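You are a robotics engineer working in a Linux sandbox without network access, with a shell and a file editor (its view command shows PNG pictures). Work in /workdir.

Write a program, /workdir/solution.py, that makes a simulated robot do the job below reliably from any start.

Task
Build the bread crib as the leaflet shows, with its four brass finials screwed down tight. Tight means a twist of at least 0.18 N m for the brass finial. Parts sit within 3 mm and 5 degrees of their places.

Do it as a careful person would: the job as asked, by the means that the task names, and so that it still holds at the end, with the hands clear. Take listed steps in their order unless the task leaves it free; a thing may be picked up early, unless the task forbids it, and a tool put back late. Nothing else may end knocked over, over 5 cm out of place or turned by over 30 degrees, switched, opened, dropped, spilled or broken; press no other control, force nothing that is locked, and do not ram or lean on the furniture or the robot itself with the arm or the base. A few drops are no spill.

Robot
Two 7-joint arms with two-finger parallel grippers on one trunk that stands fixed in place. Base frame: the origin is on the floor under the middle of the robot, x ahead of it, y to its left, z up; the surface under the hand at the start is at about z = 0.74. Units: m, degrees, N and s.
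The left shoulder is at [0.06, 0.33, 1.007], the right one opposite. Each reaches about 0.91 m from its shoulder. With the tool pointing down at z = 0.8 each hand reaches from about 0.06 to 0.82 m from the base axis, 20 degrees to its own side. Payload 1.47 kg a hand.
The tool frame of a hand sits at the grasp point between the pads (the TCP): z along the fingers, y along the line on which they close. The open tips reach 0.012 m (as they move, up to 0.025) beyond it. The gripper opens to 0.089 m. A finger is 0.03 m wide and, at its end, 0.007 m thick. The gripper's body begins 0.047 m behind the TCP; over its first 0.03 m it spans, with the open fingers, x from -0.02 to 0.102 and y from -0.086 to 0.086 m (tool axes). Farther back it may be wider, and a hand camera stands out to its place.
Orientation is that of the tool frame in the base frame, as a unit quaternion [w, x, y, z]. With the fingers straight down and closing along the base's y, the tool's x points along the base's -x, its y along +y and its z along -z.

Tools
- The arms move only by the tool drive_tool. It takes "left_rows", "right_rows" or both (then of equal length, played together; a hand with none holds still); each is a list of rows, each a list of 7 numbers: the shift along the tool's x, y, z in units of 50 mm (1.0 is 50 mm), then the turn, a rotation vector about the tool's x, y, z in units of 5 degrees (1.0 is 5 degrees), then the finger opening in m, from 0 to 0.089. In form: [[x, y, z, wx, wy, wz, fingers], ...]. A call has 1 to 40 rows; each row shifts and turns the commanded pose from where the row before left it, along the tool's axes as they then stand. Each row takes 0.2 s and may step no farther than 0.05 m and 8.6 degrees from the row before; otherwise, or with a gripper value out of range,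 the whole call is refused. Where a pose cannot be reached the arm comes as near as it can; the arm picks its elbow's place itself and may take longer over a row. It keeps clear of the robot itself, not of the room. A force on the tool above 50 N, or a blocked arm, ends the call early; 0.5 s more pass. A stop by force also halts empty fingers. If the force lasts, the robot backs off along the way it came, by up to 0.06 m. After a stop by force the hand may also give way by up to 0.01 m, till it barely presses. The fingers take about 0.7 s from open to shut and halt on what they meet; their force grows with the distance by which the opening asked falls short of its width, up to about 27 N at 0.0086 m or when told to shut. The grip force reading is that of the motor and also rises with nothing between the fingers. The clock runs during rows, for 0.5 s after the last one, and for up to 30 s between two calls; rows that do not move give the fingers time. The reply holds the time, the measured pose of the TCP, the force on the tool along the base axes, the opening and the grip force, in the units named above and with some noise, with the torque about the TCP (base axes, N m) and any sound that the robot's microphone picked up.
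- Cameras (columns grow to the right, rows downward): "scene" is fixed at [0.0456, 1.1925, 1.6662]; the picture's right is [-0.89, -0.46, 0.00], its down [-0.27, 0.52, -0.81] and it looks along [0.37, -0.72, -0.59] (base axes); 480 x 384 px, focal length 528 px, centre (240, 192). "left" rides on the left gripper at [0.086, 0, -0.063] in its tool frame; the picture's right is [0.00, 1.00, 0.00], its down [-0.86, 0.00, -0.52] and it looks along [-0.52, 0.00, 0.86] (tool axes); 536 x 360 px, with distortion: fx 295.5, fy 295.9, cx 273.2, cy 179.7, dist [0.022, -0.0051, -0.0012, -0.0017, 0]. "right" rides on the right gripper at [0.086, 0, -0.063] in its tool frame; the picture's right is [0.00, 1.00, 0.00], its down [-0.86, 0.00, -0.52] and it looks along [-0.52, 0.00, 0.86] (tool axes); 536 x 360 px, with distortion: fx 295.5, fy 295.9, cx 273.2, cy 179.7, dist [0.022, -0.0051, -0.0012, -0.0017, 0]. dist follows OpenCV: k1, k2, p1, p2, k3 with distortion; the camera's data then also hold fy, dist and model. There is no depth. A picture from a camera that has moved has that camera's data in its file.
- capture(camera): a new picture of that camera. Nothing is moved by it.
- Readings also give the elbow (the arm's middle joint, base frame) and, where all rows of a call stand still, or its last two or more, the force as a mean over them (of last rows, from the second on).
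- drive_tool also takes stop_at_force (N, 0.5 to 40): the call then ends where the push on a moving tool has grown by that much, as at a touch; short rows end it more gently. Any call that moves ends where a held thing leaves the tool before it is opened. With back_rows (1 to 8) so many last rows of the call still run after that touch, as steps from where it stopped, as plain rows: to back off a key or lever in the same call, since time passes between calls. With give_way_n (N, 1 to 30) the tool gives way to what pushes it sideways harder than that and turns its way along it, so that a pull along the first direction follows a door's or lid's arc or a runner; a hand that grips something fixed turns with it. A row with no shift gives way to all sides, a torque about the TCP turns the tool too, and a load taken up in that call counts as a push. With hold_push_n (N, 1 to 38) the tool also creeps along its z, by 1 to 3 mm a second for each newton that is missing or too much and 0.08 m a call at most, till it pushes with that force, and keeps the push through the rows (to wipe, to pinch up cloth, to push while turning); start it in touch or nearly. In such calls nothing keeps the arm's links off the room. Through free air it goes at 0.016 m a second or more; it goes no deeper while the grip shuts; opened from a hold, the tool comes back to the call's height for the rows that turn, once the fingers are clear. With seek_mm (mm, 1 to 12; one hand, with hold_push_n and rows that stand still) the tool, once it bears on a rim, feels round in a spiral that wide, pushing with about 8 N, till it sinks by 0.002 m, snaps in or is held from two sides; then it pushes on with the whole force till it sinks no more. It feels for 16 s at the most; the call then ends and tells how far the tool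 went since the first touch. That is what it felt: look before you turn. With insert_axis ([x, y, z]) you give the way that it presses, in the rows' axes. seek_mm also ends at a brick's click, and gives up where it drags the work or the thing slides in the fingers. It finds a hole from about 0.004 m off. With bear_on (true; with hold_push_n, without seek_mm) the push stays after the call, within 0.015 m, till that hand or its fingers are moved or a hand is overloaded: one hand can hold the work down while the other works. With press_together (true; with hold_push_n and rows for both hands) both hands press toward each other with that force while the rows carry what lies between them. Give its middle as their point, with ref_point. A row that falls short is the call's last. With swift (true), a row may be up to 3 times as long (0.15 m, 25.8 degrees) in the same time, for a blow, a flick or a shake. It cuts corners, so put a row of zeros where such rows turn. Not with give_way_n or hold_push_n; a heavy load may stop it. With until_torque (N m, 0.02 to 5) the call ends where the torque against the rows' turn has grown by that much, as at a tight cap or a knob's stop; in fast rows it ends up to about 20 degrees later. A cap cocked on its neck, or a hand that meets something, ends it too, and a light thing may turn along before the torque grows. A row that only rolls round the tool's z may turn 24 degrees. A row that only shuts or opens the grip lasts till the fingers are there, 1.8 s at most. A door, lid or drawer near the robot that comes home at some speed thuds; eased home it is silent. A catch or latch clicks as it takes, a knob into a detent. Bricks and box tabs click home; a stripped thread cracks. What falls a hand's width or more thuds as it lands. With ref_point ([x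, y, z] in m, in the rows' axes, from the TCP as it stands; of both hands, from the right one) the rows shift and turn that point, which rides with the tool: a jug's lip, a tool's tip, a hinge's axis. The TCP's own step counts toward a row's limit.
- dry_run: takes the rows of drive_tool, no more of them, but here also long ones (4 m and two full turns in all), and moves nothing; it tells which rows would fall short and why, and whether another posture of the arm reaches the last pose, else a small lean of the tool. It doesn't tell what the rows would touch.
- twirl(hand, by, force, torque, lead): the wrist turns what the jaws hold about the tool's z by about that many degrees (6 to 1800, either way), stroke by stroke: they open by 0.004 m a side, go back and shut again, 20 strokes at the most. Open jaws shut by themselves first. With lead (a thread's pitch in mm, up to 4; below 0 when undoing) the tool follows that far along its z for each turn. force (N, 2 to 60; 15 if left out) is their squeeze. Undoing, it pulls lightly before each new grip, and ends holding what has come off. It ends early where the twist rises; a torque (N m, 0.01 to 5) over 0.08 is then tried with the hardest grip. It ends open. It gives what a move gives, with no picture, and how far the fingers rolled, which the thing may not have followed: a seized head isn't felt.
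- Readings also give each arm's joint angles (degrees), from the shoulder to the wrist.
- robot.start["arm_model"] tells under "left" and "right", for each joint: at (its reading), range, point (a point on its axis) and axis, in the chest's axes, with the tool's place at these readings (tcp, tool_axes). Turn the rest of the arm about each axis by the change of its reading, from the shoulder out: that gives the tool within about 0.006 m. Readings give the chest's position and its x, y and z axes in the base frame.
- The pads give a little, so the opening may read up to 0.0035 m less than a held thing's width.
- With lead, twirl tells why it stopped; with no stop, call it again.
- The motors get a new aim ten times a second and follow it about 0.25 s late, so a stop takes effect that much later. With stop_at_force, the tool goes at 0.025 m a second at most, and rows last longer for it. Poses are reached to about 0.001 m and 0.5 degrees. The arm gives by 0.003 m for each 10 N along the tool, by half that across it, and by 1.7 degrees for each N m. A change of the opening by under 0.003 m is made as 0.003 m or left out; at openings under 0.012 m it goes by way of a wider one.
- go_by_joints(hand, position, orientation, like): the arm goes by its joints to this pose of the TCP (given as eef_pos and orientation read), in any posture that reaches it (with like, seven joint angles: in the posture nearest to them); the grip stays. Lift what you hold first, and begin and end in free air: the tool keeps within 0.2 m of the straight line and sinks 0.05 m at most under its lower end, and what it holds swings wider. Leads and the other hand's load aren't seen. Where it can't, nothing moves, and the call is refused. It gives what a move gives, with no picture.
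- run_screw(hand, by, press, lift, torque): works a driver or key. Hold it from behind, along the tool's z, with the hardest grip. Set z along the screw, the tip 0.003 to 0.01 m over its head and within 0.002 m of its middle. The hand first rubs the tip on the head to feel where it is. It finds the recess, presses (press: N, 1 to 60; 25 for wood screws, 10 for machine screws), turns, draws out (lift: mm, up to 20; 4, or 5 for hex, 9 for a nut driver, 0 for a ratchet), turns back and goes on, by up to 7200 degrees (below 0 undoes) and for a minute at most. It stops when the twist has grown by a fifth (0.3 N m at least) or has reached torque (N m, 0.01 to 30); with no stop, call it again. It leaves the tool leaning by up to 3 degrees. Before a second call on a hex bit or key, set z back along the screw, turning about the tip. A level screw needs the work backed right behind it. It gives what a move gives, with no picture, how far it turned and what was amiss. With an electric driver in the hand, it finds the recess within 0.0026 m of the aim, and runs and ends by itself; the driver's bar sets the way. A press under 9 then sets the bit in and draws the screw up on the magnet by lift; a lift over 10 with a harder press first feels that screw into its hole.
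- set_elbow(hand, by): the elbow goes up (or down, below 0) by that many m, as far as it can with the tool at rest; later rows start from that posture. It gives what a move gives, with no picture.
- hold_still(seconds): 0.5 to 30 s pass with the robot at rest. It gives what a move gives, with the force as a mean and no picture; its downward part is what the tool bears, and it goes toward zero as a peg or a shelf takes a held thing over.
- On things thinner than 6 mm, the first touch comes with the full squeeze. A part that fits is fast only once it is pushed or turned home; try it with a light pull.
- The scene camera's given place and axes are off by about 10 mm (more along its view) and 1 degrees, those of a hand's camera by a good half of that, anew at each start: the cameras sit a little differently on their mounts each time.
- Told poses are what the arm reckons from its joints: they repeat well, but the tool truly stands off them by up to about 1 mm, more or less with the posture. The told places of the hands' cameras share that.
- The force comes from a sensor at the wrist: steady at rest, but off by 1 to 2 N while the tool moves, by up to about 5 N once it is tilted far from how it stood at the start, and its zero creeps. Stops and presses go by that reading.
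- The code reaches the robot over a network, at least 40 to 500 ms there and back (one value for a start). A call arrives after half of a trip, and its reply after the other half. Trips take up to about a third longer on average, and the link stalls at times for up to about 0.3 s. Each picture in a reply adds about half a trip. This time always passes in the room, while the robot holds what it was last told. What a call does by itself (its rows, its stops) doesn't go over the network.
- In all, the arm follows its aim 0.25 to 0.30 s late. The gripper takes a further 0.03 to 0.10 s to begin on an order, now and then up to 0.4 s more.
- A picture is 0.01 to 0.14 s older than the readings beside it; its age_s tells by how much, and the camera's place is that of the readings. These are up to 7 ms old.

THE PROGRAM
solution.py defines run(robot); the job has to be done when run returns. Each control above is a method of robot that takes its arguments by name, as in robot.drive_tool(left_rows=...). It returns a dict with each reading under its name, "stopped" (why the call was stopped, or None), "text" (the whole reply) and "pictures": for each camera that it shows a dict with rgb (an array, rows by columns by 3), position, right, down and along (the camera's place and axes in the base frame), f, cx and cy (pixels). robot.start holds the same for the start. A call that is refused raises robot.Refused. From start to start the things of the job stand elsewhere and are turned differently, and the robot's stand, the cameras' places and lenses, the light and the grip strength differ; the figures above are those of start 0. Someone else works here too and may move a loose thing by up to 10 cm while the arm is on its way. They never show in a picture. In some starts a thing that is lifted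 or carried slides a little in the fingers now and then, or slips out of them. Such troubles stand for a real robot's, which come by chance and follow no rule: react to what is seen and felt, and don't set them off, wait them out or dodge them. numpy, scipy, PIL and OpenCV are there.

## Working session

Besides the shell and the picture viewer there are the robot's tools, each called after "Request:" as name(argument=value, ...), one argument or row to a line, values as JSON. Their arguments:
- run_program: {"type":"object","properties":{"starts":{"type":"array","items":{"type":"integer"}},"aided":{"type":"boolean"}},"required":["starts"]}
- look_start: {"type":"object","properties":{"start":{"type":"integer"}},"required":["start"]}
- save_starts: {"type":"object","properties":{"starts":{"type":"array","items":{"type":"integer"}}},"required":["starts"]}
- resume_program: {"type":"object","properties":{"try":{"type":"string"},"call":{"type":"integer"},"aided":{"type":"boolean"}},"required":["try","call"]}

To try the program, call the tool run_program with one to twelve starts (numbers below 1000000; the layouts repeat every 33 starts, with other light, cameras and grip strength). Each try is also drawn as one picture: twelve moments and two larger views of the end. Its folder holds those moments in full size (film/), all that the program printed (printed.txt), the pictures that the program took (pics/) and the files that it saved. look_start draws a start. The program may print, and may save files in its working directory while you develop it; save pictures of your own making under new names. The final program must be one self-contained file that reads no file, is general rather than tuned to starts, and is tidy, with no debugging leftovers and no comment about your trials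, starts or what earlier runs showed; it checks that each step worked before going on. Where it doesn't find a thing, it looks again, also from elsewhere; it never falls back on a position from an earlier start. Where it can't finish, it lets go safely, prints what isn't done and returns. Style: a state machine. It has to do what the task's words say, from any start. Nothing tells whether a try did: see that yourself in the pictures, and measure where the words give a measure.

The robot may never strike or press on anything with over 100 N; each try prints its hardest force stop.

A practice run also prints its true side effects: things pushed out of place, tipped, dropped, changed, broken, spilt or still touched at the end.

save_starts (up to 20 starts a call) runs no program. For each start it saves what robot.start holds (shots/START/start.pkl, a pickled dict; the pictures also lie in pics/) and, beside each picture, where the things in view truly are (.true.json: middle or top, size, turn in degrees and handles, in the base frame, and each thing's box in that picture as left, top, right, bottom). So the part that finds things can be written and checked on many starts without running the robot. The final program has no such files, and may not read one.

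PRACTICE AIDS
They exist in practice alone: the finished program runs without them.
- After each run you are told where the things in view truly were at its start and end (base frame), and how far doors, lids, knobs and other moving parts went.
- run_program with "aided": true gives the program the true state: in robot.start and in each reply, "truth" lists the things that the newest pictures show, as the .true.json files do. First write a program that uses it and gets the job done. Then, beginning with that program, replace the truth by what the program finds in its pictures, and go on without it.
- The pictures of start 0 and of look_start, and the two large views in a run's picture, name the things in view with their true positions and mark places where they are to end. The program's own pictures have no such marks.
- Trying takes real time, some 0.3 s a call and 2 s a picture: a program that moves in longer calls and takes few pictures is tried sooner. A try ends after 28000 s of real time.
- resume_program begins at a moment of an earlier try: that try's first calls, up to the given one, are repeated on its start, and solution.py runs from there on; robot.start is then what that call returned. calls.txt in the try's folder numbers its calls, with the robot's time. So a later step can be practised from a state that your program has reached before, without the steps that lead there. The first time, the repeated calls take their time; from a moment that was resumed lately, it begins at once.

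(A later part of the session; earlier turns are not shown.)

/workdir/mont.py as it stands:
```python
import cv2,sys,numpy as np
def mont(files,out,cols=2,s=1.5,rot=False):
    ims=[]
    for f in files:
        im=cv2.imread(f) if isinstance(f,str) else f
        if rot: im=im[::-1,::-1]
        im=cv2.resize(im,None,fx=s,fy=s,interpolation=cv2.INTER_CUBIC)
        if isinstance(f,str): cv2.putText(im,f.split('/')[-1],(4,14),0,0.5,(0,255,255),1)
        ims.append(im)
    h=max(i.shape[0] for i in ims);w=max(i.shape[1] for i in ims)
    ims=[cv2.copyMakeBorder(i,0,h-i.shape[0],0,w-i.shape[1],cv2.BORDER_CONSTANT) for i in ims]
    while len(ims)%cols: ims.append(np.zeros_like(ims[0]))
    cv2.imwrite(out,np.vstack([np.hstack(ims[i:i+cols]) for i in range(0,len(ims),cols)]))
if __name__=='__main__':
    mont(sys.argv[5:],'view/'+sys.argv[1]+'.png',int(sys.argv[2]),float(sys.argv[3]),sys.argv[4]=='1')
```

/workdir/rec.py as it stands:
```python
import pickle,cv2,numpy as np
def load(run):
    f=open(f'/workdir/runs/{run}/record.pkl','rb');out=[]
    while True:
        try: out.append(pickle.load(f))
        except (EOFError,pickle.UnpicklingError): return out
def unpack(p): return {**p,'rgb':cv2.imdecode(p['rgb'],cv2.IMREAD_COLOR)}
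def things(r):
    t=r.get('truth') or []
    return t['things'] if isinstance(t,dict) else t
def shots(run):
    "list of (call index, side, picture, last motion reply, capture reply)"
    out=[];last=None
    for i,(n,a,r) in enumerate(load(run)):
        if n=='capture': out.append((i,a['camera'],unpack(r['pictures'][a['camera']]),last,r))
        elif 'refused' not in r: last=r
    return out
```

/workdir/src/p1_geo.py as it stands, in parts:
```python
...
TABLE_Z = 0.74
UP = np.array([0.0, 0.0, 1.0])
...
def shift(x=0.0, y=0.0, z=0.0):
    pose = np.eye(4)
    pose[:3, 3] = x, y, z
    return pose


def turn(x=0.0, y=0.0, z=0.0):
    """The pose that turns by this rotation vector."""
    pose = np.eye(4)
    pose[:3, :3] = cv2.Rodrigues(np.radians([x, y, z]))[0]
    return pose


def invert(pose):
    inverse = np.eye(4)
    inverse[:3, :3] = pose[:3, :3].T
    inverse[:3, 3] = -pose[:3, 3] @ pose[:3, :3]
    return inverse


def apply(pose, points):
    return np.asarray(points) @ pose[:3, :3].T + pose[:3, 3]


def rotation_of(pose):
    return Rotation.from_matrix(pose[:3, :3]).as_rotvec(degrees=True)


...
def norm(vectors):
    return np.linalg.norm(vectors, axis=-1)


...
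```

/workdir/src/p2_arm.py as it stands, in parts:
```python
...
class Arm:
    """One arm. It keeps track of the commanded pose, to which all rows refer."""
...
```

```bash
cd /workdir && cat > src/p3_shapes.py <<'E'
# ---------------------------------------------------------------- shapes

TABLE, BLACK, OAK, WALNUT, ASH, BRASS, COPPER, GREEN, PAPER = range(9)


class Piece:
    """A convex body of one material, with points strewn along its edges."""

    def __init__(self, material, corners):
        self.material, self.corners = material, np.array(corners, float)
        hull = ConvexHull(self.corners)
        self.planes = np.unique(hull.equations.round(6), axis=0)
        points, tangents, faces = [], [], []
        for face, others in enumerate(hull.neighbors):
            for k, other in enumerate(others):
                pair = hull.equations[[face, other]]
                if face < other and pair[0, :3] @ pair[1, :3] < 0.9999:
                    start, end = self.corners[np.delete(hull.simplices[face], k)]
                    count = int(np.ceil(norm(end - start) / 0.004))
                    points += [start + (end - start) * (n + 0.5) / count for n in range(count)]
                    tangents += count * [(end - start) / norm(end - start)]
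                    faces += count * [pair[:, :3]]
        self.points, self.tangents, self.faces = np.array(points), np.array(tangents), np.array(faces)

    def contour(self, eye):
        """The edge points on the outline as seen from the eye, and the outward normals there."""
        rays = self.points - eye
        on = np.prod(np.einsum("nij,nj->ni", self.faces, rays), axis=1) < 0
        normals = np.cross(rays[on], self.tangents[on])
        normals *= np.sign(np.sum(normals * self.faces[on].sum(axis=1), axis=1))[:, None]
        return self.points[on], normals

    def entry(self, eye, rays):
        """How far each ray runs till it enters the body."""
        closing = rays @ self.planes[:, :3].T
        runs = -(self.planes[:, :3] @ eye + self.planes[:, 3]) / np.where(closing == 0, 1e-12, closing)
        enter, leave = np.where(closing < 0, runs, 0).max(axis=1), np.where(closing >= 0, runs, np.inf).min(axis=1)
        return np.where(enter < leave, enter, np.inf)


def block(material, xs, ys, zs):
    return Piece(material, np.array(list(itertools.product(xs, ys, zs))) / 1000)


def drum(material, rings, x=0.0, y=0.0):
    """A turned body from (height, diameter) pairs. Like block, it takes millimetres."""
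    angles = np.radians(np.arange(7.5, 360, 15))
    return Piece(material, [np.array([x + d / 2 * np.cos(a), y + d / 2 * np.sin(a), z]) / 1000
                            for z, d in rings for a in angles])


@dataclass(eq=False)
class Kind:
    """A kind of thing about its middle. Its holes, (x, y, top, diameter) in mm, are those that show as dark discs."""
    name: str
    pieces: list
    holes: list = field(default_factory=list)

    @cached_property
    def size(self):
        return np.ptp(np.vstack([piece.corners for piece in self.pieces]), axis=0)


SPINDLE_SPOTS = [(-52, -52), (0, -52), (52, -52), (104, 0), (52, 52), (0, 52), (-52, 52), (-104, 0)]
ROD_SPOTS = [(-104, -52), (104, -52), (104, 52), (-104, 52)]
RACK_SPOTS = list(itertools.product((-69, -23, 23, 69), (-26, 26)))

BASE = Kind("base", [block(OAK, (-125, 125), (-73, 73), (-12, 12))]
            + [drum(COPPER, [(12, 6), (111, 6)], *spot) for spot in ROD_SPOTS]
            + [drum(BRASS, [(111, 6), (123, 6)], *spot) for spot in ROD_SPOTS],
            [(*spot, 12, 13.5) for spot in SPINDLE_SPOTS])
RACK = Kind("rack", [block(GREEN, (-92, 92), (-45, 45), (-15, 15))])
SPINDLE = Kind("spindle", [drum(ASH, [(-59, 8.5), (-56, 12), (56, 12), (59, 8.5)])])
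POST = Kind("post", [drum(WALNUT, [(-42, 26), (42, 26)])], [(0, 0, 42, 8.5)])
LONG_RAIL = Kind("long rail", [block(OAK, xs, (-12, 12), (-8, top)) for xs, top in [
    ((-128, -117), 8), ((-117, -91.3), 0), ((-91.3, 91.3), 8), ((91.3, 117), 0), ((117, 128), 8)]],
    [(x, 0, 8, 12.7) for x in (-52, 0, 52)] + [(x, 0, 0, 6.7) for x in (-104, 104)])
SHORT_RAIL = Kind("short rail", [block(OAK, xs, (-12, 12), (bottom, 8)) for xs, bottom in [
    ((-76, -65), -8), ((-65, -39.3), 0), ((-39.3, 39.3), -8), ((39.3, 65), 0), ((65, 76), -8)]],
    [(0, 0, 8, 12.7)] + [(x, 0, 8, 6.7) for x in (-52, 52)])
FINIAL = Kind("finial", [drum(BRASS, [(-14, 22), (-11, 22)]), drum(BRASS, [(-11, 16), (-4, 16)]),
                         drum(BRASS, [(-4, 20), (-2, 26), (8, 26), (12, 18), (14.5, 6)])])


@dataclass(eq=False)
class Thing:
    """A thing in its pose, with the things that sit in it as (kind, pose in its own frame)."""
    kind: Kind
    pose: np.ndarray
    load: list = field(default_factory=list)

    def members(self):
        return [(self.kind, self.pose)] + [(kind, self.pose @ seat) for kind, seat in self.load]

    def bodies(self):
        return [(piece, pose) for kind, pose in self.members() for piece in kind.pieces]


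def tip_reach(opening):
    """How far the fingertips stand beyond the TCP."""
    return np.sqrt(0.055 ** 2 - (opening / 2 - 0.009) ** 2) - 0.0299


FINGER = Kind("finger", [Piece(BLACK, [(x / 1000, y / 1000, z / 1000) for side in (-1, 1) for x, y, z in [
    (side * 9, 0, 1), (side * 9, 7, 1), (side * 16, 0, -12), (side * 16, 9, -12),
    (side * 17, 0, -70), (side * 17, 22, -70)]])])


def fingers(tool, opening):
    return [Thing(FINGER, tool @ turn(z=angle) @ shift(0, opening / 2, tip_reach(opening))) for angle in (0, 180)]
E
cat > dv.py <<'E'
# development helpers: views from records
import sys,os
sys.path.insert(0,'/workdir')
from rec import load,unpack,things as truth_of,shots
from mont import mont
def src(*names):
    return '\n\n'.join(open(f'/workdir/src/{n}').read() for n in names)
E
cat > t1.py <<'E'
from dv import *
exec(src('p1_geo.py','p2_arm.py','p3_shapes.py'))
class R: pass
ims=[]
for run,idx in [('017_start2',4),('017_start7',16),('017_start3',7),('017_start6',8)]:
    i,side,pic,rep,cap=shots(run)[idx]
    r=R();r.start=load(run)[0][2];arm=Arm(r,side);arm.reply=rep
    K=np.array([[pic['f'],0,pic['cx']],[0,pic['fy'],pic['cy']],[0,0,1]])
    im=cv2.undistort(pic['rgb'],K,pic['dist'])
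    cam=np.eye(4);cam[:3,:3]=np.array([pic['right'],pic['down'],pic['along']]).T;cam[:3,3]=pic['position']
    print((invert(arm.pose)@cam).round(4))
    im=cv2.resize(im[:,:,::-1],None,fx=1.5,fy=1.5,interpolation=cv2.INTER_CUBIC)
    im=(255*(im/255)**0.7).astype(np.uint8)
    for t in fingers(arm.pose,arm.width):
        for p,T in t.bodies():
            X=apply(invert(cam)@T,p.contour(apply(invert(T),cam[:3,3]))[0]);uv=(X/X[:,2:])@K.T
            for u,v,_ in uv: cv2.circle(im,(int(u*1.5),int(v*1.5)),1,(0,0,255),-1)
    ims.append(im)
mont(ims,'view/a.png',2,1)
E
python3 t1.py
```

```text
[[ 1.00e-03 -8.56e-01 -5.17e-01  8.61e-02]
 [ 1.00e+00  1.20e-03  0.00e+00 -1.00e-03]
 [ 6.00e-04 -5.17e-01  8.56e-01 -6.42e-02]
 [ 0.00e+00  0.00e+00  0.00e+00  1.00e+00]]
[[ 1.000e-03 -8.564e-01 -5.163e-01  8.540e-02]
 [ 1.000e+00  1.300e-03 -2.000e-04 -6.000e-04]
 [ 8.000e-04 -5.163e-01  8.564e-01 -6.330e-02]
 [ 0.000e+00  0.000e+00  0.000e+00  1.000e+00]]
[[ 1.000e-03 -8.556e-01 -5.176e-01  8.610e-02]
 [ 1.000e+00  6.000e-04  9.000e-04 -5.000e-04]
 [-5.000e-04 -5.177e-01  8.557e-01 -6.360e-02]
 [ 0.000e+00  0.000e+00  0.000e+00  1.000e+00]]
[[ 1.000e-04 -8.552e-01 -5.183e-01  8.610e-02]
 [ 1.000e+00 -2.000e-04  6.000e-04 -9.000e-04]
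 [-5.000e-04 -5.183e-01  8.551e-01 -6.410e-02]
 [ 0.000e+00  0.000e+00  0.000e+00  1.000e+00]]
```

View /workdir/view/a.png

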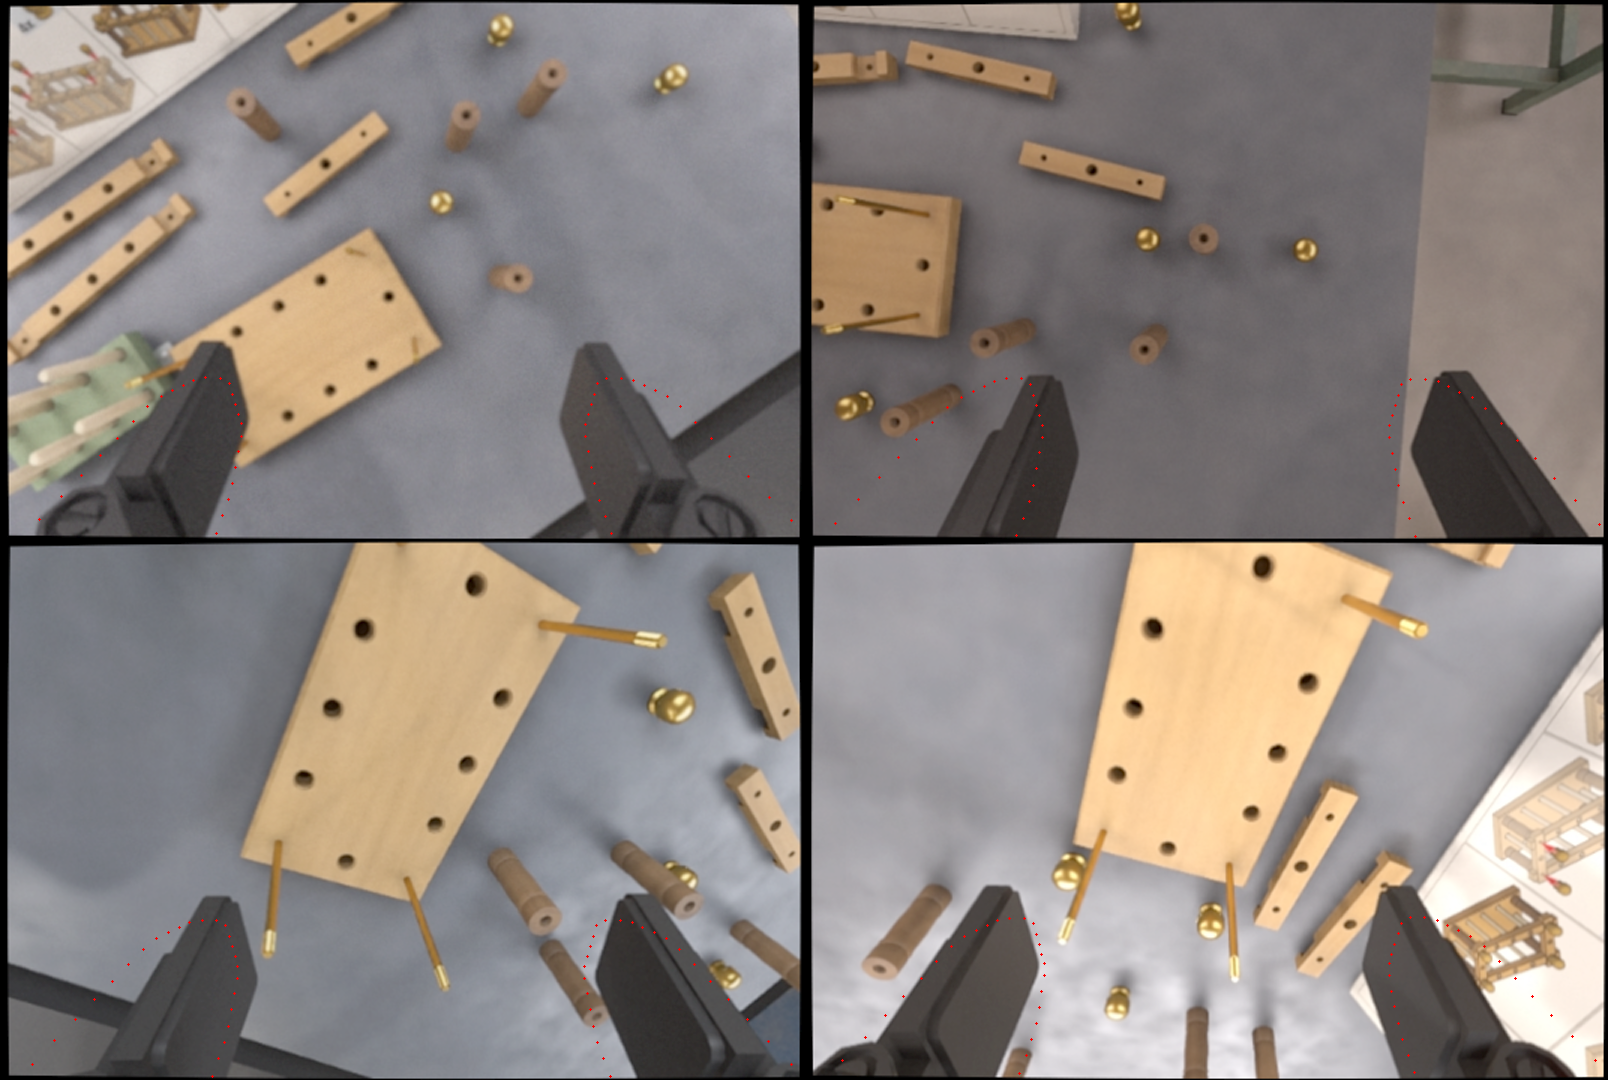

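```bash
cd /workdir && cat > t2.py <<'E'
from dv import *
exec(src('p1_geo.py','p2_arm.py','p3_shapes.py'))
np.set_printoptions(precision=3,suppress=True,linewidth=200)
class R: pass
for k in [0,3,6]:
  run=f'017_start{k}';r=R();r.start=load(run)[0][2]
  for sd in('left','right'):
    M=[]
    for i,side,pic,rep,cap in shots(run):
        if side!=sd: continue
        arm=Arm(r,side);arm.reply=rep
        cam=np.eye(4);cam[:3,:3]=np.array([pic['right'],pic['down'],pic['along']]).T;cam[:3,3]=pic['position']
        m=invert(arm.pose)@cam;M.append([*m[:3,3]*1000,*rotation_of(m)])
    pic=r.start['pictures'][sd];arm=Arm(r,sd)
    cam=np.eye(4);cam[:3,:3]=np.array([pic['right'],pic['down'],pic['along']]).T;cam[:3,3]=pic['position']
    m=invert(arm.pose)@cam
    print(k,sd,np.mean(M,0),np.std(M,0),'start',m[:3,3]*1000,rotation_of(m))
print(rep['text']); print(cap['text'],cap['taken'])
print(rep['left_orientation'],rep['left_eef_pos'])
E
python3 t2.py
```

```text
0 left [ 86.063  -0.737 -63.934 -24.433 -24.363  87.619] [0.161 0.284 0.102 0.049 0.059 0.053] start [ 86.228  -0.6   -63.728] [-24.415 -24.499  87.603]
0 right [ 85.582  -0.683 -63.401 -24.408 -24.377  87.64 ] [0.216 0.27  0.222 0.052 0.054 0.041] start [ 85.7    -0.473 -63.601] [-24.327 -24.521  87.611]
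3 left [ 86.017  -0.711 -63.934 -24.417 -24.4    87.486] [0.17  0.215 0.199 0.075 0.073 0.046] start [ 86.328  -0.6   -63.927] [-24.332 -24.417  87.471]
3 right [ 84.86   -0.775 -62.233 -24.442 -24.398  87.486] [0.147 0.154 0.148 0.049 0.042 0.037] start [ 84.974  -0.646 -62.271] [-24.275 -24.364  87.48 ]
6 left [ 86.1    -0.75  -63.928 -24.437 -24.376  87.501] [0.222 0.306 0.186 0.039 0.061 0.044] start [ 86.2  -0.7 -63.6] [-24.335 -24.373  87.497]
6 right [ 85.601  -0.686 -63.412 -24.422 -24.389  87.523] [0.182 0.147 0.115 0.028 0.06  0.038] start [ 85.9  -0.7 -63.6] [-24.432 -24.391  87.508]
t: 117.5
left_eef_pos: [0.292, 0.606, 1.079]
left_orientation: [0.002, 0.907, 0.421, 0.001]
left_force: [0.2, 0.6, 0.1]
left_mean force: [0.2, 0.5, 0.04]
left_torque: [-0.09, 0.03, 0.01]
left_grip_width: 0.0889
left_grasp_force: 0.0
left_joint angles: [-36.0, -23.4, -11.2, 121.0, -4.3, 82.1, 4.1]
left_elbow: [-0.0019, 0.2968, 1.2961]
right_eef_pos: [0.5875, -0.0229, 0.9795]
right_orientation: [0.0, -0.585, 0.811, -0.001]
right_force: [-0.2, -0.7, 0.0]
right_mean force: [-0.04, -0.42, 0.2]
right_torque: [0.1, -0.03, -0.01]
right_grip_width: 0.0889
right_grasp_force: 0.0
right_joint angles: [-0.7, 35.0, 45.1, 76.4, -24.6, 78.5, 152.4]
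right_elbow: [0.2589, -0.2949, 1.2259]
right joints allow a turn about the tool's z of: [30.0, -340.0]
chest position: [-0.0, -0.0001, 1.007]
chest axes: [[1.0, 0.0, 0.0], [0.0, 1.0, 0.0], [0.0, 0.0, 1.0]]
taken 
[0.002, 0.907, 0.421, 0.001] [0.292, 0.606, 1.079]
```

```bash
cd /workdir && cat > src/p4_view.py <<'E'
# ---------------------------------------------------------------- pictures

# The usual colour of each material, in units of the table's colour.
COLOURS = np.array([(1, 1, 1), (0.3, 0.3, 0.3), (2.0, 1.45, 0.8), (1.1, 0.75, 0.5), (2.0, 1.75, 1.35),
                    (1.6, 1.25, 0.55), (1.5, 0.95, 0.35), (1.1, 1.3, 0.85), (2.0, 1.9, 1.75)])
CONTRAST = np.eye(3) - 0.8 / 3
BORDER = 7


def nudge(change):
    """The pose of six small changes: three shifts and three turns."""
    return shift(*change[:3]) @ turn(*change[3:])


def leverage(frame, points, pulls):
    """How six small changes of a frame move its points along the pulls."""
    points, pulls = apply(invert(frame), points), pulls @ frame[:3, :3]
    return np.hstack([pulls, np.radians(np.cross(points, pulls))])


class View:
    """A picture of a hand camera, freed of distortion."""

    def __init__(self, arm, picture):
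        self.arm, self.tool = arm, arm.pose
        self.fingers = fingers(self.tool, arm.width)
        self.lens = np.array([[picture["f"], 0, picture["cx"]], [0, picture["fy"], picture["cy"]], [0, 0, 1]])
        self.told = shift(*picture["position"])
        self.told[:3, :3] = Rotation.from_matrix(np.transpose([picture[axis] for axis in (
            "right", "down", "along")])).as_matrix()
        self.rgb = cv2.undistort(cv2.GaussianBlur(picture["rgb"].astype(np.float32), (0, 0), 0.6),
                                 self.lens, np.asarray(picture["dist"]))

    @property
    def camera(self):
        return self.told @ nudge(self.arm.camera_error)

    def project(self, points):
        """The pixels of these points; those behind the camera land far outside."""
        seen = apply(invert(self.camera), points) @ self.lens.T
        return np.where(seen[..., 2:] > 0.01, seen[..., :2] / np.maximum(seen[..., 2:], 0.01), -1e4)

    def shows(self, pixels):
        return np.all((pixels > BORDER) & (pixels < np.array(self.rgb.shape[1::-1]) - BORDER), axis=-1)

    def cast(self, pixels, things):
        """For each pixel the depth and the material of the first body behind it."""
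        camera = self.camera
        rays = np.c_[pixels, np.ones(len(pixels))] @ np.linalg.inv(self.lens).T @ camera[:3, :3].T
        depth, material = np.full(len(pixels), np.inf), np.full(len(pixels), TABLE)
        for thing in [*things, *self.fingers]:
            for piece, pose in thing.bodies():
                corners = self.project(apply(pose, piece.corners))
                near = np.flatnonzero(np.all((pixels >= corners.min(axis=0)) & (pixels <= corners.max(axis=0)), axis=1)
                                      | (corners.min() <= -1e4))
                if len(near):
                    entry = piece.entry(apply(invert(pose), camera[:3, 3]), rays[near] @ pose[:3, :3])
                    first = entry < depth[near]
                    depth[near[first]], material[near[first]] = entry[first], piece.material
        return depth, material

    def outline(self, thing, others):
        """The visible outline of a thing: points, their pulls in pixels a metre, and the expected colour steps."""
        camera = self.camera
        points, normals, inner, outer = [], [], [], []
        for piece, pose in thing.bodies():
            on, out = piece.contour(apply(invert(pose), camera[:3, 3]))
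            points.append(apply(pose, on))
            normals.append(out @ pose[:3, :3].T)
            inner += len(on) * [piece.material]
            outer += len(on) * [-1]
        for kind, pose in thing.members():
            for x, y, top, diameter in kind.holes if apply(invert(pose), camera[:3, 3])[2] > 0.03 else []:
                ring = np.array([(np.cos(a), np.sin(a), 0) for a in np.arange(12) * np.pi / 6])
                rim = apply(pose, (np.array([x, y, top]) + ring * diameter / 2) / 1000)
                points.append(rim)
                normals.append(np.cross(np.cross(ring, UP) @ pose[:3, :3].T, camera[:3, 3] - rim))
                inner += len(ring) * [kind.pieces[0].material]
                outer += len(ring) * [BLACK]
        points, normals, inner, outer = np.vstack(points), np.vstack(normals), np.array(inner), np.array(outer)
        pixels, local = self.project(points), apply(invert(camera), points)
        across = normals @ camera[:3, :2]
        sizes = norm(across)[:, None]
        across, pulls = across / sizes, normals / sizes * self.lens[0, 0] / local[:, 2:]
        keep = np.flatnonzero(self.shows(pixels))
        depth, material = self.cast(np.vstack([pixels[keep] - across[keep], pixels[keep] + 2.5 * across[keep]]),
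                                    [thing, *others])
        clear = np.all(depth.reshape(2, -1) > local[keep, 2] - 0.008, axis=0)
        inside, outside = material.reshape(2, -1)
        outside = np.where(outer[keep] == BLACK, np.where(outside == inside, BLACK, inside), outside)
        good = clear & (inside == inner[keep]) & (outside != inside)
        keep = keep[good]
        return points[keep], pulls[keep], pixels[keep], across[keep], COLOURS[inside[good]] - COLOURS[outside[good]]

    def edges(self, thing, others, reach):
        """The outline's points and pulls, and how many pixels farther out the picture has each edge (or NaN)."""
        points, pulls, pixels, across, steps = self.outline(thing, others)
        if not len(points):
            return points, pulls, np.zeros(0)
        offsets = np.arange(-reach - 2, reach + 3)
        grid = (pixels[:, None] + offsets[:, None] * across[:, None]).astype(np.float32)
        colours = cv2.remap(self.rgb, grid[..., 0], grid[..., 1], cv2.INTER_LINEAR) / self.arm.table_colour
        probes = steps @ CONTRAST
        level = np.einsum("nkc,nc->nk", colours, probes / np.sum(probes * steps, axis=1, keepdims=True))
        fall = np.where(self.shows(grid[:, 1:-1]), level[:, :-2] - level[:, 2:], 0)
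        before, peak, after = fall[:, :-2], fall[:, 1:-1], fall[:, 2:]
        merit = np.sqrt(np.clip(peak, 0, 0.5)) * np.exp(-0.5 * (offsets[2:-2] / reach) ** 2)
        merit *= (peak >= before) & (peak > after) & (peak > 0.1)
        best = np.arange(len(points)), merit.argmax(axis=1)
        fine = (after - before)[best] / np.maximum(2 * (2 * peak - before - after)[best], 1e-6)
        return points, pulls, np.where(merit[best] > 0, offsets[2:-2][best[1]] + fine, np.nan)


def fit(thing, views, others, play, frame=None, reaches=(10, 5, 3, 3), camera_play=None):
    """Moves a thing so that its outline lies on the edges in the views. Returns the share of it that does.

    The play says how far the thing may be off, as six small changes of the frame. With a camera play, the
    cameras' places on the hands are corrected too.
    """
    frame = shift(*thing.pose[:3, 3]) if frame is None else frame
    start = invert(frame) @ thing.pose
    arms = list(dict.fromkeys(view.arm for view in views)) if camera_play else []
    stiffness = np.diag(np.concatenate([play, *len(arms) * [camera_play]]) ** -2.0)
    change = np.concatenate([np.zeros(6), *(arm.camera_error for arm in arms)])
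    share = 0.0
    for reach in reaches:
        rows, gaps = [], []
        for view in views:
            points, pulls, gap = view.edges(thing, others, reach)
            rows.append(np.hstack([leverage(frame @ nudge(change[:6]), points, pulls)]
                                  + [leverage(view.camera, points, -pulls) * (arm is view.arm) for arm in arms]))
            gaps.append(gap)
        rows, gaps = np.vstack(rows), np.concatenate(gaps)
        found = np.isfinite(gaps)
        rows, gaps, step = rows[found], gaps[found], np.zeros_like(change)
        for scale in np.geomspace(reach / 2, reach / 5, 6):
            weights = 1 / (1 + ((gaps - rows @ step) / scale) ** 2) ** 2 / (2 * scale) ** 2
            step = np.linalg.solve((rows.T * weights) @ rows + stiffness, rows.T @ (weights * gaps) - stiffness @ change)
        change = change + step
        thing.pose = frame @ nudge(change[:6]) @ start
        for arm, error in zip(arms, change[6:].reshape(-1, 6)):
            arm.camera_error = error
        share = np.sum(np.abs(gaps - rows @ step) < 1.3) / max(len(found), 12)
    return float(share)
E
cat >> dv.py <<'E'
class R: pass
def setup(G,run):
    "arms, views, truth things of a recorded run"
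    np=G['np'];rec=load(run);r=R();r.start=rec[0][2]
    arms={s:G['Arm'](r,s) for s in('left','right')};views=[];T={}
    for n,a,rep in rec:
        for t in truth_of(rep): T.setdefault((t['name'],tuple(round(c,2) for c in t['centre'])),t)
        if n=='capture': views.append(G['View'](arms[a['camera']],unpack(rep['pictures'][a['camera']])))
        elif 'refused' not in rep:
            for arm in arms.values(): arm.reply=rep
    return arms,views,list(T.values())
def truth_things(G,T):
    K={'crib base':'BASE','ash spindle':'SPINDLE','turned post':'POST','long rail':'LONG_RAIL','short rail':'SHORT_RAIL','brass finial':'FINIAL'}
    out=[]
    for t in T:
        if t['name'] not in K: continue
        c=list(t['centre'])
        if t['name']=='crib base': c[2]=0.752
        th=G['Thing'](G[K[t['name']]],G['shift'](*c)@G['turn'](z=t['yaw']))
        if not any(G['norm'](o.pose[:3,3]-th.pose[:3,3])<0.005 for o in out): out.append(th)
    return out
def draw(G,view,things,others=None,s=1.5,reach=3):
    import cv2,numpy as np
    im=cv2.resize(np.clip(view.rgb[:,:,::-1],0,255).astype(np.uint8),None,fx=s,fy=s,interpolation=cv2.INTER_CUBIC)
    for t in things:
        oth=[o for o in (others or things) if o is not t]
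        px=view.outline(t,oth)[2];g=view.edges(t,oth,reach)[2]
        for p,x in zip(px,g):
            cv2.circle(im,tuple(int(v*16) for v in (p+0.5)*s-0.5),16,(0,255,0) if abs(x)<1.3 else (0,0,255),-1,cv2.LINE_AA,4)
    return im
E
cat > t3.py <<'E'
from dv import *
import time
exec(src('p1_geo.py','p2_arm.py','p3_shapes.py','p4_view.py'))
np.set_printoptions(precision=2,suppress=True,linewidth=200)
G=globals();ims=[]
for k in range(12):
    arms,views,T=setup(G,f'017_start{k}');things=truth_things(G,T)
    P=np.array([(x,y,TABLE_Z) for x in np.arange(.35,.8,.02) for y in np.arange(-.5,.5,.02)])
    for a in arms.values():
        c=[]
        for v in views:
            if v.arm is a and v.tool[2,3]>1.05:
                px=v.project(P);px=px[v.shows(px)&(px[:,1]<220)].astype(int);c.append(v.rgb[px[:,1],px[:,0]])
        a.table_colour=np.median(np.vstack(c),axis=0)
    base=[t for t in things if t.kind is BASE][0];p0=base.pose.copy()
    t=time.time()
    sh=fit(base,[v for v in views if v.tool[2,3]<1.05],[],[.01,.01,.0005,.3,.3,3],reaches=(24,16,10,6,3,3),camera_play=[.005,.005,.005,.7,.7,.7])
    d=invert(p0)@base.pose
    print(k,round(sh,2),round(time.time()-t,1),d[:3,3]*1000,rotation_of(d),*[np.r_[a.camera_error[:3]*1000,a.camera_error[3:]] for a in arms.values()],arms['left'].table_colour)
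    if k in(3,6): ims+=[draw(G,views[i],things) for i in (7,16)]
mont(ims,'view/a.png',2,1)
E
python3 t3.py
```

```text
0 0.94 0.3 [-0.52  0.26 -2.23] [ 0.02  0.05 -0.56] [-2.89 -1.88 -4.03  0.03 -0.32  0.22] [-4.74 -0.16 10.44 -0.37  0.12 -0.48] [103.92 103.28 103.49]
1 0.91 0.3 [-0.15  0.51 -1.05] [ 0.07  0.06 -0.22] [-4.72  5.77  3.58 -0.25  0.14  0.02] [ 0.96 -1.95 -3.92 -0.05 -0.74 -0.09] [134.93 135.69 136.6 ]
2 0.91 0.3 [-0.14  1.38 -1.15] [0.21 0.05 0.59] [  1.78   4.24 -13.12   0.06   0.13  -0.4 ] [-6.25 -2.07 -1.96  0.02  0.48  0.18] [110.93 108.29 109.29]
3 0.83 0.3 [ 0.19 -0.08 -0.56] [ 0.13 -0.07 -0.9 ] [-3.97  5.01 -4.14  0.51  0.48  0.74] [  6.25  -4.59 -17.28  -0.25   0.41   0.66] [114.53 117.83 119.25]
4 0.93 0.3 [-0.32  0.48 -2.17] [ 0.05  0.03 -0.04] [-1.34  0.12 -3.35  0.03 -0.15  0.17] [-0.22  0.4  -2.6   0.07  0.54  0.41] [108.14 105.08 100.48]
5 0.89 0.3 [-0.49 -0.84 -0.98] [-0.07  0.03  0.16] [ 4.4  -5.64  2.91 -0.17 -0.89 -0.14] [-4.6   0.05  0.39 -0.06  0.62 -0.37] [108.93 108.31 104.7 ]
6 0.93 0.3 [-0.23 -0.36 -2.4 ] [-0.08 -0.01 -0.07] [ 3.97  4.71 -7.91  0.3   0.16  0.09] [ 4.4  -4.55 -7.   -0.04 -0.64 -0.59] [140.15 136.49 133.14]
7 0.93 0.3 [-0.58  0.33 -1.57] [ 0.03  0.04 -0.37] [ 3.07 -3.31 -3.57 -0.6  -0.23 -0.23] [-8.21 -1.66 -5.27  0.02  0.39  0.52] [97.34 78.29 66.1 ]
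8 0.94 0.3 [ 0.64 -0.38 -1.68] [-0.49  0.14  0.31] [-6.5   0.64 -7.03  0.29  0.67 -0.56] [ 4.99 -3.64 -0.31 -0.44  0.35 -0.23] [88.87 86.6  84.13]
9 0.91 0.3 [-0.36  0.1  -2.47] [0.04 0.06 0.45] [-3.67  1.65  9.43  0.31  0.68  0.41] [ 3.49 -0.34  7.25  0.31  0.63  0.34] [89.2  87.38 86.06]
10 0.93 0.4 [ 0.87 -0.02 -2.3 ] [ 0.08 -0.09  0.  ] [-2.13 -2.35  3.7  -0.44 -0.11 -1.  ] [-2.43  0.68 -0.42  0.09 -0.27 -0.29] [83.1  85.13 88.43]
11 0.91 0.3 [ 1.04  0.13 -1.5 ] [-0.03 -0.17  0.34] [ 3.28 -2.77 -5.56 -0.6   0.45 -0.13] [-0.31  3.31  6.73 -0.22  0.23 -0.6 ] [111.1  109.36 105.31]
```

View /workdir/view/a.png

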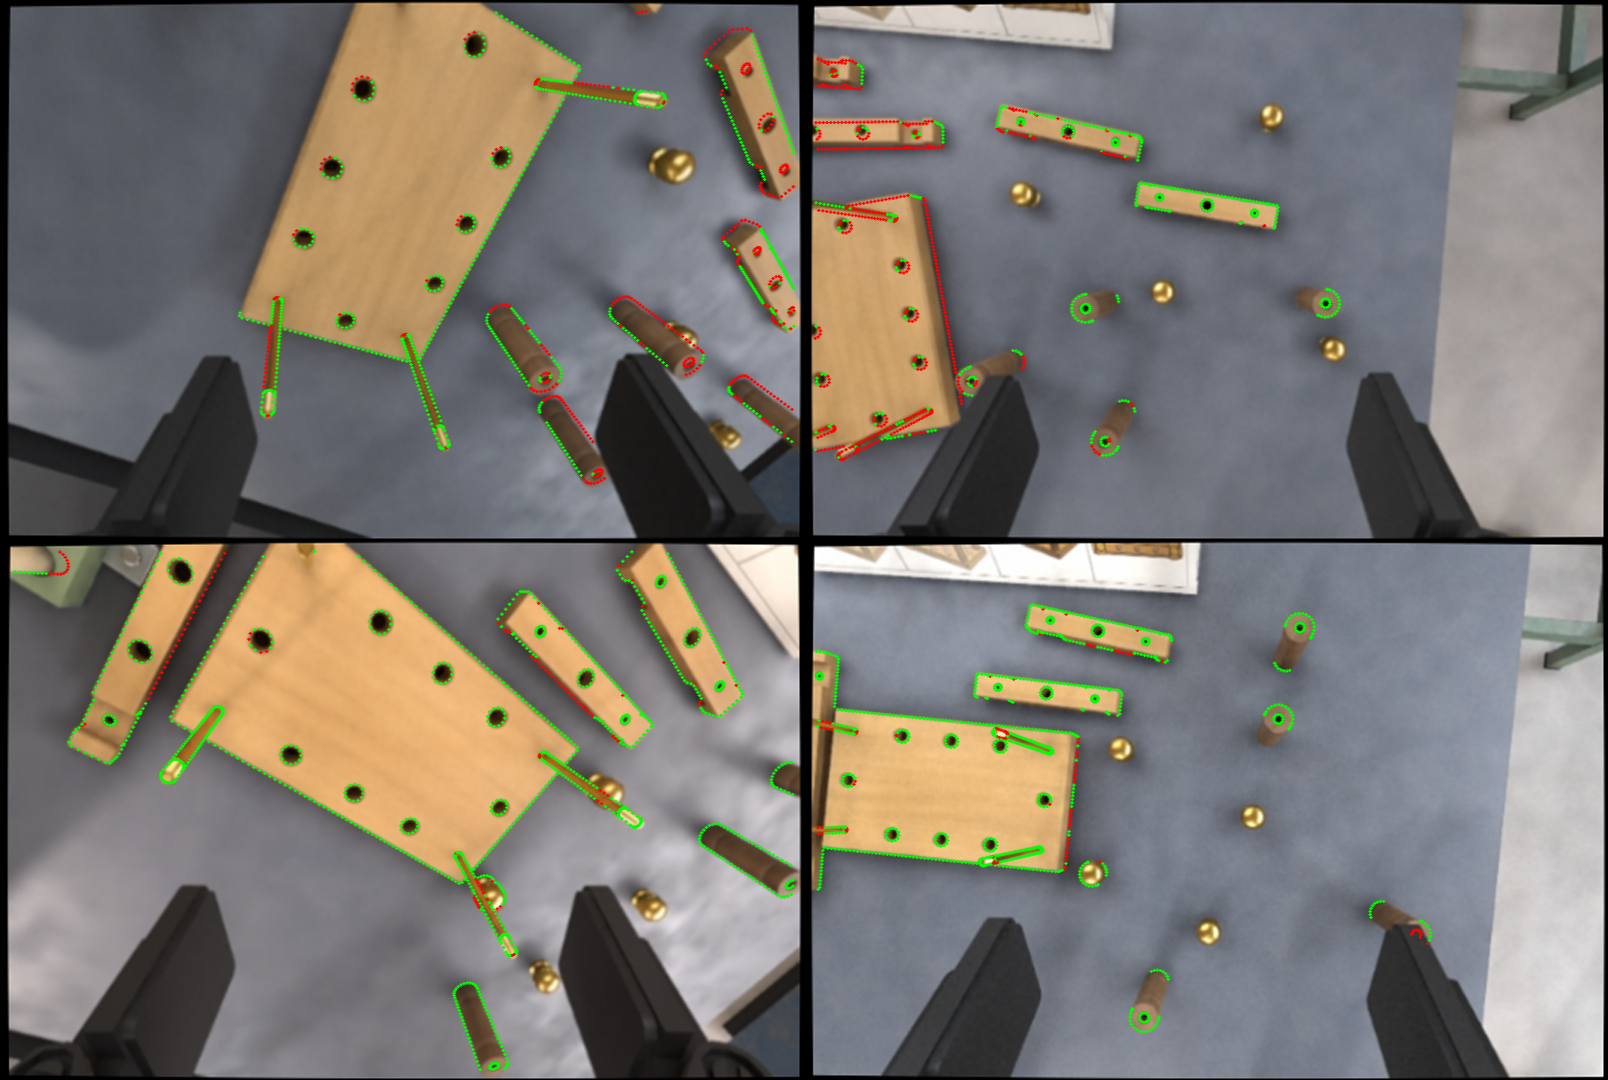

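```bash
cd /workdir && python3 - <<'E'
s=open('src/p4_view.py').read()
s=s.replace('''        """For each pixel the depth and the material of the first body behind it."""
''','''        """For each pixel the depth and the number of the first body there, and the materials by these numbers."""
''')
old=s[s.index("        depth, material = np.full(len(pixels)"):s.index("    def outline")]
new='''        bodies = [body for thing in [*things, *self.fingers] for body in thing.bodies()]
        depth, hit = np.full(len(pixels), np.inf), np.full(len(pixels), -1)
        for number, (piece, pose) in enumerate(bodies):
            corners = self.project(apply(pose, piece.box))
            near = np.flatnonzero(np.all((pixels >= corners.min(axis=0)) & (pixels <= corners.max(axis=0)), axis=1)
                                  | (corners.min() <= -1e4))
            if len(near):
                entry = piece.entry(apply(invert(pose), camera[:3, 3]), rays[near] @ pose[:3, :3])
                first = entry < depth[near]
                depth[near[first]], hit[near[first]] = entry[first], number
        return depth, hit, np.array([piece.material for piece, _ in bodies] + [TABLE])

'''
s=s.replace(old,new)
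old=s[s.index("        points, normals, inner, outer = [], [], [], []"):s.index("    def edges")]
new='''        points, normals, owners = [], [], []
        for number, (piece, pose) in enumerate(thing.bodies()):
            on, out, rim = piece.contour(apply(invert(pose), camera[:3, 3]))
            points.append(apply(pose, on))
            normals.append(out @ pose[:3, :3].T)
            owners.append(np.c_[np.full(len(on), number), rim])
        points, normals, (owners, rims) = np.vstack(points), np.vstack(normals), np.vstack(owners).T
        pixels = self.project(points)
        points, normals, owners, rims, pixels = (
            values[self.shows(pixels)] for values in (points, normals, owners, rims, pixels))
        depths = apply(invert(camera), points)[:, 2]
        normals /= norm(normals @ camera[:3, :2])[:, None]
        across = normals @ camera[:3, :2]
        behind, hits, materials = self.cast(np.vstack([pixels - 0.7 * across, pixels + 2.5 * across]), [thing, *others])
        inside, outside = hits.reshape(2, -1)
        beyond = np.where(rims, BLACK, materials[outside])
        good = (inside == owners) & (beyond != materials[owners]) & np.where(
            rims, outside == owners, behind[len(points):] > depths - 0.002)
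        return (points[good], (normals * self.lens[0, 0] / depths[:, None])[good], pixels[good], across[good],
                (COLOURS[materials[owners]] - COLOURS[beyond])[good])

'''
s=s.replace(old,new)
open('src/p4_view.py','w').write(s)

s=open('src/p3_shapes.py').read()
old=s[s.index("class Piece"):s.index("    def entry")]
new='''class Piece:
    """A convex body of one material, with points strewn along its edges and round its holes.

    It is given in mm. A hole is (x, y, diameter) and shows as a dark disc in the top and the bottom face.
    """

    def __init__(self, material, corners, holes=()):
        self.material, self.corners = material, np.array(corners) / 1000
        low, high = self.corners.min(axis=0), self.corners.max(axis=0)
        self.box = np.array(list(itertools.product(*zip(low, high))))
        hull = ConvexHull(self.corners)
        self.planes = np.unique(hull.equations.round(6), axis=0)
        samples = []
        for face, others in enumerate(hull.neighbors):
            for k, other in enumerate(others):
                one, two = hull.equations[[face, other], :3]
                if face < other and one @ two < 0.9999:
                    start, end = self.corners[np.delete(hull.simplices[face], k)]
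                    count = int(np.ceil(norm(end - start) / 0.004))
                    samples += [(start + (end - start) * (n + 0.5) / count, end - start, one, two) for n in range(count)]
        edge_count = len(samples)
        for (x, y, diameter), (z, face) in itertools.product(holes, [(high[2], UP), (low[2], -UP)]):
            samples += [((x / 1000, y / 1000, z) + diameter / 2000 * out, np.cross(UP, out), face, -out) for out in RING[::2]]
        self.points, self.tangents, self.one, self.two = np.array(samples).transpose(1, 0, 2)
        self.rims = np.arange(len(samples)) >= edge_count

    def contour(self, eye):
        """The points on the outline as seen from the eye, the outward normals there, and which are on holes."""
        rays = (self.points - eye) / norm(self.points - eye)[:, None]
        one, two = np.sum(self.one * rays, axis=1), np.sum(self.two * rays, axis=1)
        on = np.where(self.rims, one < -0.4, one * two < 0)
        normals = np.cross(rays[on], self.tangents[on])
        outward = np.where(self.rims[:, None], self.two, self.one + self.two)[on]
        return self.points[on], normals * np.sign(np.sum(normals * outward, axis=1))[:, None], self.rims[on]

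'''
s=s.replace(old,new)
old=s[s.index("def block"):s.index("@dataclass(eq=False)\nclass Thing")]
new='''def block(material, xs, ys, zs, holes=()):
    return Piece(material, list(itertools.product(xs, ys, zs)), holes)


def drum(material, rings, x=0.0, y=0.0, holes=()):
    """A turned body from (height, diameter) pairs."""
    return Piece(material, np.vstack([(x, y, z) + diameter / 2 * RING for z, diameter in rings]), holes)


@dataclass(eq=False)
class Kind:
    """A kind of thing, as pieces about its middle."""
    name: str
    pieces: list

    @cached_property
    def size(self):
        return np.ptp(np.vstack([piece.corners for piece in self.pieces]), axis=0)


SPINDLE_SPOTS = [(-52, -52), (0, -52), (52, -52), (104, 0), (52, 52), (0, 52), (-52, 52), (-104, 0)]
ROD_SPOTS = [(-104, -52), (104, -52), (104, 52), (-104, 52)]
RACK_SPOTS = list(itertools.product((-69, -23, 23, 69), (-26, 26)))

BASE = Kind("base", [block(OAK, (-125, 125), (-73, 73), (-12, 12), [(*spot, 13.5) for spot in SPINDLE_SPOTS])]
            + [drum(COPPER, [(12, 6), (111, 6)], *spot) for spot in ROD_SPOTS]
            + [drum(BRASS, [(111, 6), (123, 6)], *spot) for spot in ROD_SPOTS])
RACK = Kind("rack", [block(GREEN, (-92, 92), (-45, 45), (-15, 15))])
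SPINDLE = Kind("spindle", [drum(ASH, [(-59, 8.5), (-56, 12), (56, 12), (59, 8.5)])])
POST = Kind("post", [drum(WALNUT, [(-42, 26), (42, 26)], holes=[(0, 0, 8.5)])])
LONG_RAIL = Kind("long rail", [block(OAK, xs, (-12, 12), (-8, top), holes) for xs, top, holes in [
    ((-128, -117), 8, []), ((-117, -91.3), 0, [(-104, 0, 6.7)]),
    ((-91.3, 91.3), 8, [(x, 0, 12.7) for x in (-52, 0, 52)]),
    ((91.3, 117), 0, [(104, 0, 6.7)]), ((117, 128), 8, [])]])
SHORT_RAIL = Kind("short rail", [block(OAK, xs, (-12, 12), (bottom, 8), holes) for xs, bottom, holes in [
    ((-76, -65), -8, []), ((-65, -39.3), 0, [(-52, 0, 6.7)]), ((-39.3, 39.3), -8, [(0, 0, 12.7)]),
    ((39.3, 65), 0, [(52, 0, 6.7)]), ((65, 76), -8, [])]])
FINIAL = Kind("finial", [drum(BRASS, [(-14, 22), (-11, 22)]), drum(BRASS, [(-11, 16), (-4, 16)]),
                         drum(BRASS, [(-4, 20), (-2, 26), (8, 26), (12, 18), (14.5, 6)])])


'''
s=s.replace(old,new)
s=s.replace("= range(9)\n","= range(9)\nRING = np.array([(np.cos(angle), np.sin(angle), 0) for angle in np.radians(np.arange(7.5, 360, 15))])\n")
s=s.replace("(x / 1000, y / 1000, z / 1000) for side","(x, y, z) for side")
open('src/p3_shapes.py','w').write(s)
E
cat > t4.py <<'E'
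from dv import *
import time
from scipy.optimize import least_squares
exec(src('p1_geo.py','p2_arm.py','p3_shapes.py','p4_view.py'))
np.set_printoptions(precision=2,suppress=True,linewidth=200)
G=globals()
def table(arms,views):
    P=np.array([(x,y,TABLE_Z) for x in np.arange(.35,.8,.02) for y in np.arange(-.5,.5,.02)])
    for a in arms.values():
        c=[]
        for v in views:
            if v.arm is a and v.tool[2,3]>1.05:
                px=v.project(P);px=px[v.shows(px)&(px[:,1]<220)].astype(int);c.append(v.rgb[px[:,1],px[:,0]])
        a.table_colour=np.median(np.vstack(c),axis=0)
if __name__=='__main__':
  for k in range(12):
    arms,views,T=setup(G,f'017_start{k}');things=truth_things(G,T);table(arms,views)
    base=[t for t in things if t.kind is BASE][0]
    fit(base,[v for v in views if v.tool[2,3]<1.05],[],[.01,.01,.0005,.3,.3,3],reaches=(24,16,10,6,3,3),camera_play=[.005,.005,.005,.7,.7,.7])
    for a in arms.values():
        vs=[v for v in views if v.arm is a];K0=vs[0].lens.copy();use=[t for t in things if t.kind is not FINIAL]
        x=np.r_[a.camera_error,np.zeros(4)]
        for reach in (8,6,4,3,3,3):
            rows=[];gaps=[]
            for v in vs:
                for j,t in enumerate(use):
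                    oth=[o for o in things if o is not t]
                    pts,pulls,g=v.edges(t,oth,reach);_,_,px,ac,_=v.outline(t,oth)
                    J=np.zeros((len(g),10+6*len(use)))
                    J[:,:6]=leverage(v.camera,pts,-pulls);d=px-K0[:2,2]
                    J[:,6]=np.sum(d*ac,1)/100;J[:,7:9]=ac;J[:,9]=1
                    J[:,10+6*j:16+6*j]=leverage(shift(*t.pose[:3,3]),pts,pulls)
                    rows.append(J);gaps.append(g)
            J=np.vstack(rows);g=np.concatenate(gaps);ok=np.isfinite(g);J=J[ok];g=g[ok];st=np.zeros(J.shape[1])
            S=np.r_[[.02]*3,[3]*3,10,10,10,1,np.tile([.003,.003,.00001,.001,.001,1],len(use))]**-2.
            for sc in np.geomspace(reach/2,reach/5,6):
                w=1/(1+((g-J@st)/sc)**2)**2
                H=(J.T*w)@J+np.diag(S);st=np.linalg.solve(H,J.T@(w*g))
            x[:9]+=st[:9];a.camera_error=x[:6].copy()
            for v in vs:
                v.lens=K0.copy();v.lens[[0,1],[0,1]]*=1+x[6]/100;v.lens[:2,2]+=x[7:9]
            for j,t in enumerate(use):
                F=shift(*t.pose[:3,3]);t.pose=F@nudge(st[10+6*j:16+6*j])@invert(F)@t.pose
        print(k,a.side,x[:3]*1000,x[3:6],'f% cx cy',x[6:9],'swell',st[9].round(2),'med',np.median(abs(g-J@st)).round(2))
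E
python3 t4.py
```

```text
0 left [-2.98 -1.91 -5.16] [ 0.02 -0.42 -0.01] f% cx cy [ 0.38 -0.81  0.1 ] swell -0.13 med 0.31
0 right [-5.09 -0.22 10.23] [-0.3   0.08 -0.68] f% cx cy [ 0.23 -0.85 -0.4 ] swell -0.12 med 0.26
1 left [-4.11  6.34  2.76] [-0.16  0.01  0.17] f% cx cy [0.62 0.01 0.32] swell -0.13 med 0.31
1 right [ 0.54 -1.8  -4.02] [-0.07 -0.82 -0.03] f% cx cy [ 0.35 -0.84  0.47] swell -0.1 med 0.28
2 left [  1.45   4.61 -15.03] [ 0.07  0.1  -0.27] f% cx cy [ 1.   -0.28  0.62] swell -0.07 med 0.35
2 right [-6.32 -2.07 -2.8 ] [-0.02  0.34  0.35] f% cx cy [ 0.56 -0.83  0.43] swell -0.09 med 0.26
3 left [-3.78  3.94 -4.54] [0.31 0.4  0.4 ] f% cx cy [ 0.45 -0.25  0.4 ] swell -0.08 med 0.3
3 right [  5.71  -4.15 -17.27] [-0.22  0.45  0.29] f% cx cy [ 0.53 -0.61  0.81] swell -0.07 med 0.28
4 left [-1.27 -0.04 -4.28] [ 0.09 -0.2   0.09] f% cx cy [ 0.45 -0.28 -0.43] swell -0.1 med 0.29
4 right [-0.25  0.91 -3.37] [0.2  0.49 0.32] f% cx cy [ 0.42 -0.37 -0.08] swell -0.07 med 0.25
5 left [ 4.93 -5.41  1.95] [-0.23 -1.1   0.01] f% cx cy [ 0.73 -0.6   0.95] swell -0.06 med 0.3
5 right [-4.92  0.67 -0.75] [ 0.09  0.49 -0.24] f% cx cy [ 0.67 -0.93 -0.05] swell -0.09 med 0.29
6 left [ 4.24  4.49 -8.46] [0.38 0.07 0.01] f% cx cy [ 0.34 -0.32 -0.57] swell -0.04 med 0.25
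6 right [ 4.19 -4.66 -7.27] [ 0.03 -0.69 -0.68] f% cx cy [ 0.21 -0.55 -0.46] swell -0.07 med 0.19
7 left [ 3.   -3.04 -3.62] [-0.54 -0.27 -0.17] f% cx cy [ 0.35 -0.21  0.37] swell -0.09 med 0.26
7 right [-8.29 -1.69 -5.78] [0.01 0.24 0.56] f% cx cy [ 0.33 -1.02  0.11] swell -0.08 med 0.28
8 left [-6.35  1.09 -7.81] [ 0.35  0.51 -0.19] f% cx cy [ 0.31 -0.38  0.11] swell -0.09 med 0.25
8 right [ 5.61 -3.75 -0.7 ] [-0.4   0.03  0.07] f% cx cy [ 0.28 -0.96 -0.31] swell -0.13 med 0.29
9 left [-3.82  1.8   9.05] [0.34 0.66 0.45] f% cx cy [ 0.24 -0.18  0.04] swell -0.05 med 0.28
9 right [ 3.14 -0.56  7.05] [0.27 0.64 0.44] f% cx cy [ 0.17 -0.34  0.02] swell -0.05 med 0.24
10 left [-1.82 -2.09  3.38] [-0.33 -0.25 -0.91] f% cx cy [ 0.23 -0.36 -0.21] swell -0.09 med 0.24
10 right [-2.78  0.85 -0.79] [ 0.25 -0.38 -0.17] f% cx cy [ 0.18 -0.86 -0.64] swell -0.09 med 0.28
11 left [ 3.67 -3.68 -5.01] [-0.6   0.28 -0.2 ] f% cx cy [ 0.13 -0.61 -0.65] swell -0.07 med 0.27
11 right [-0.58  3.17  6.36] [-0.19  0.18 -0.72] f% cx cy [ 0.27 -0.65 -0.33] swell -0.08 med 0.29
```

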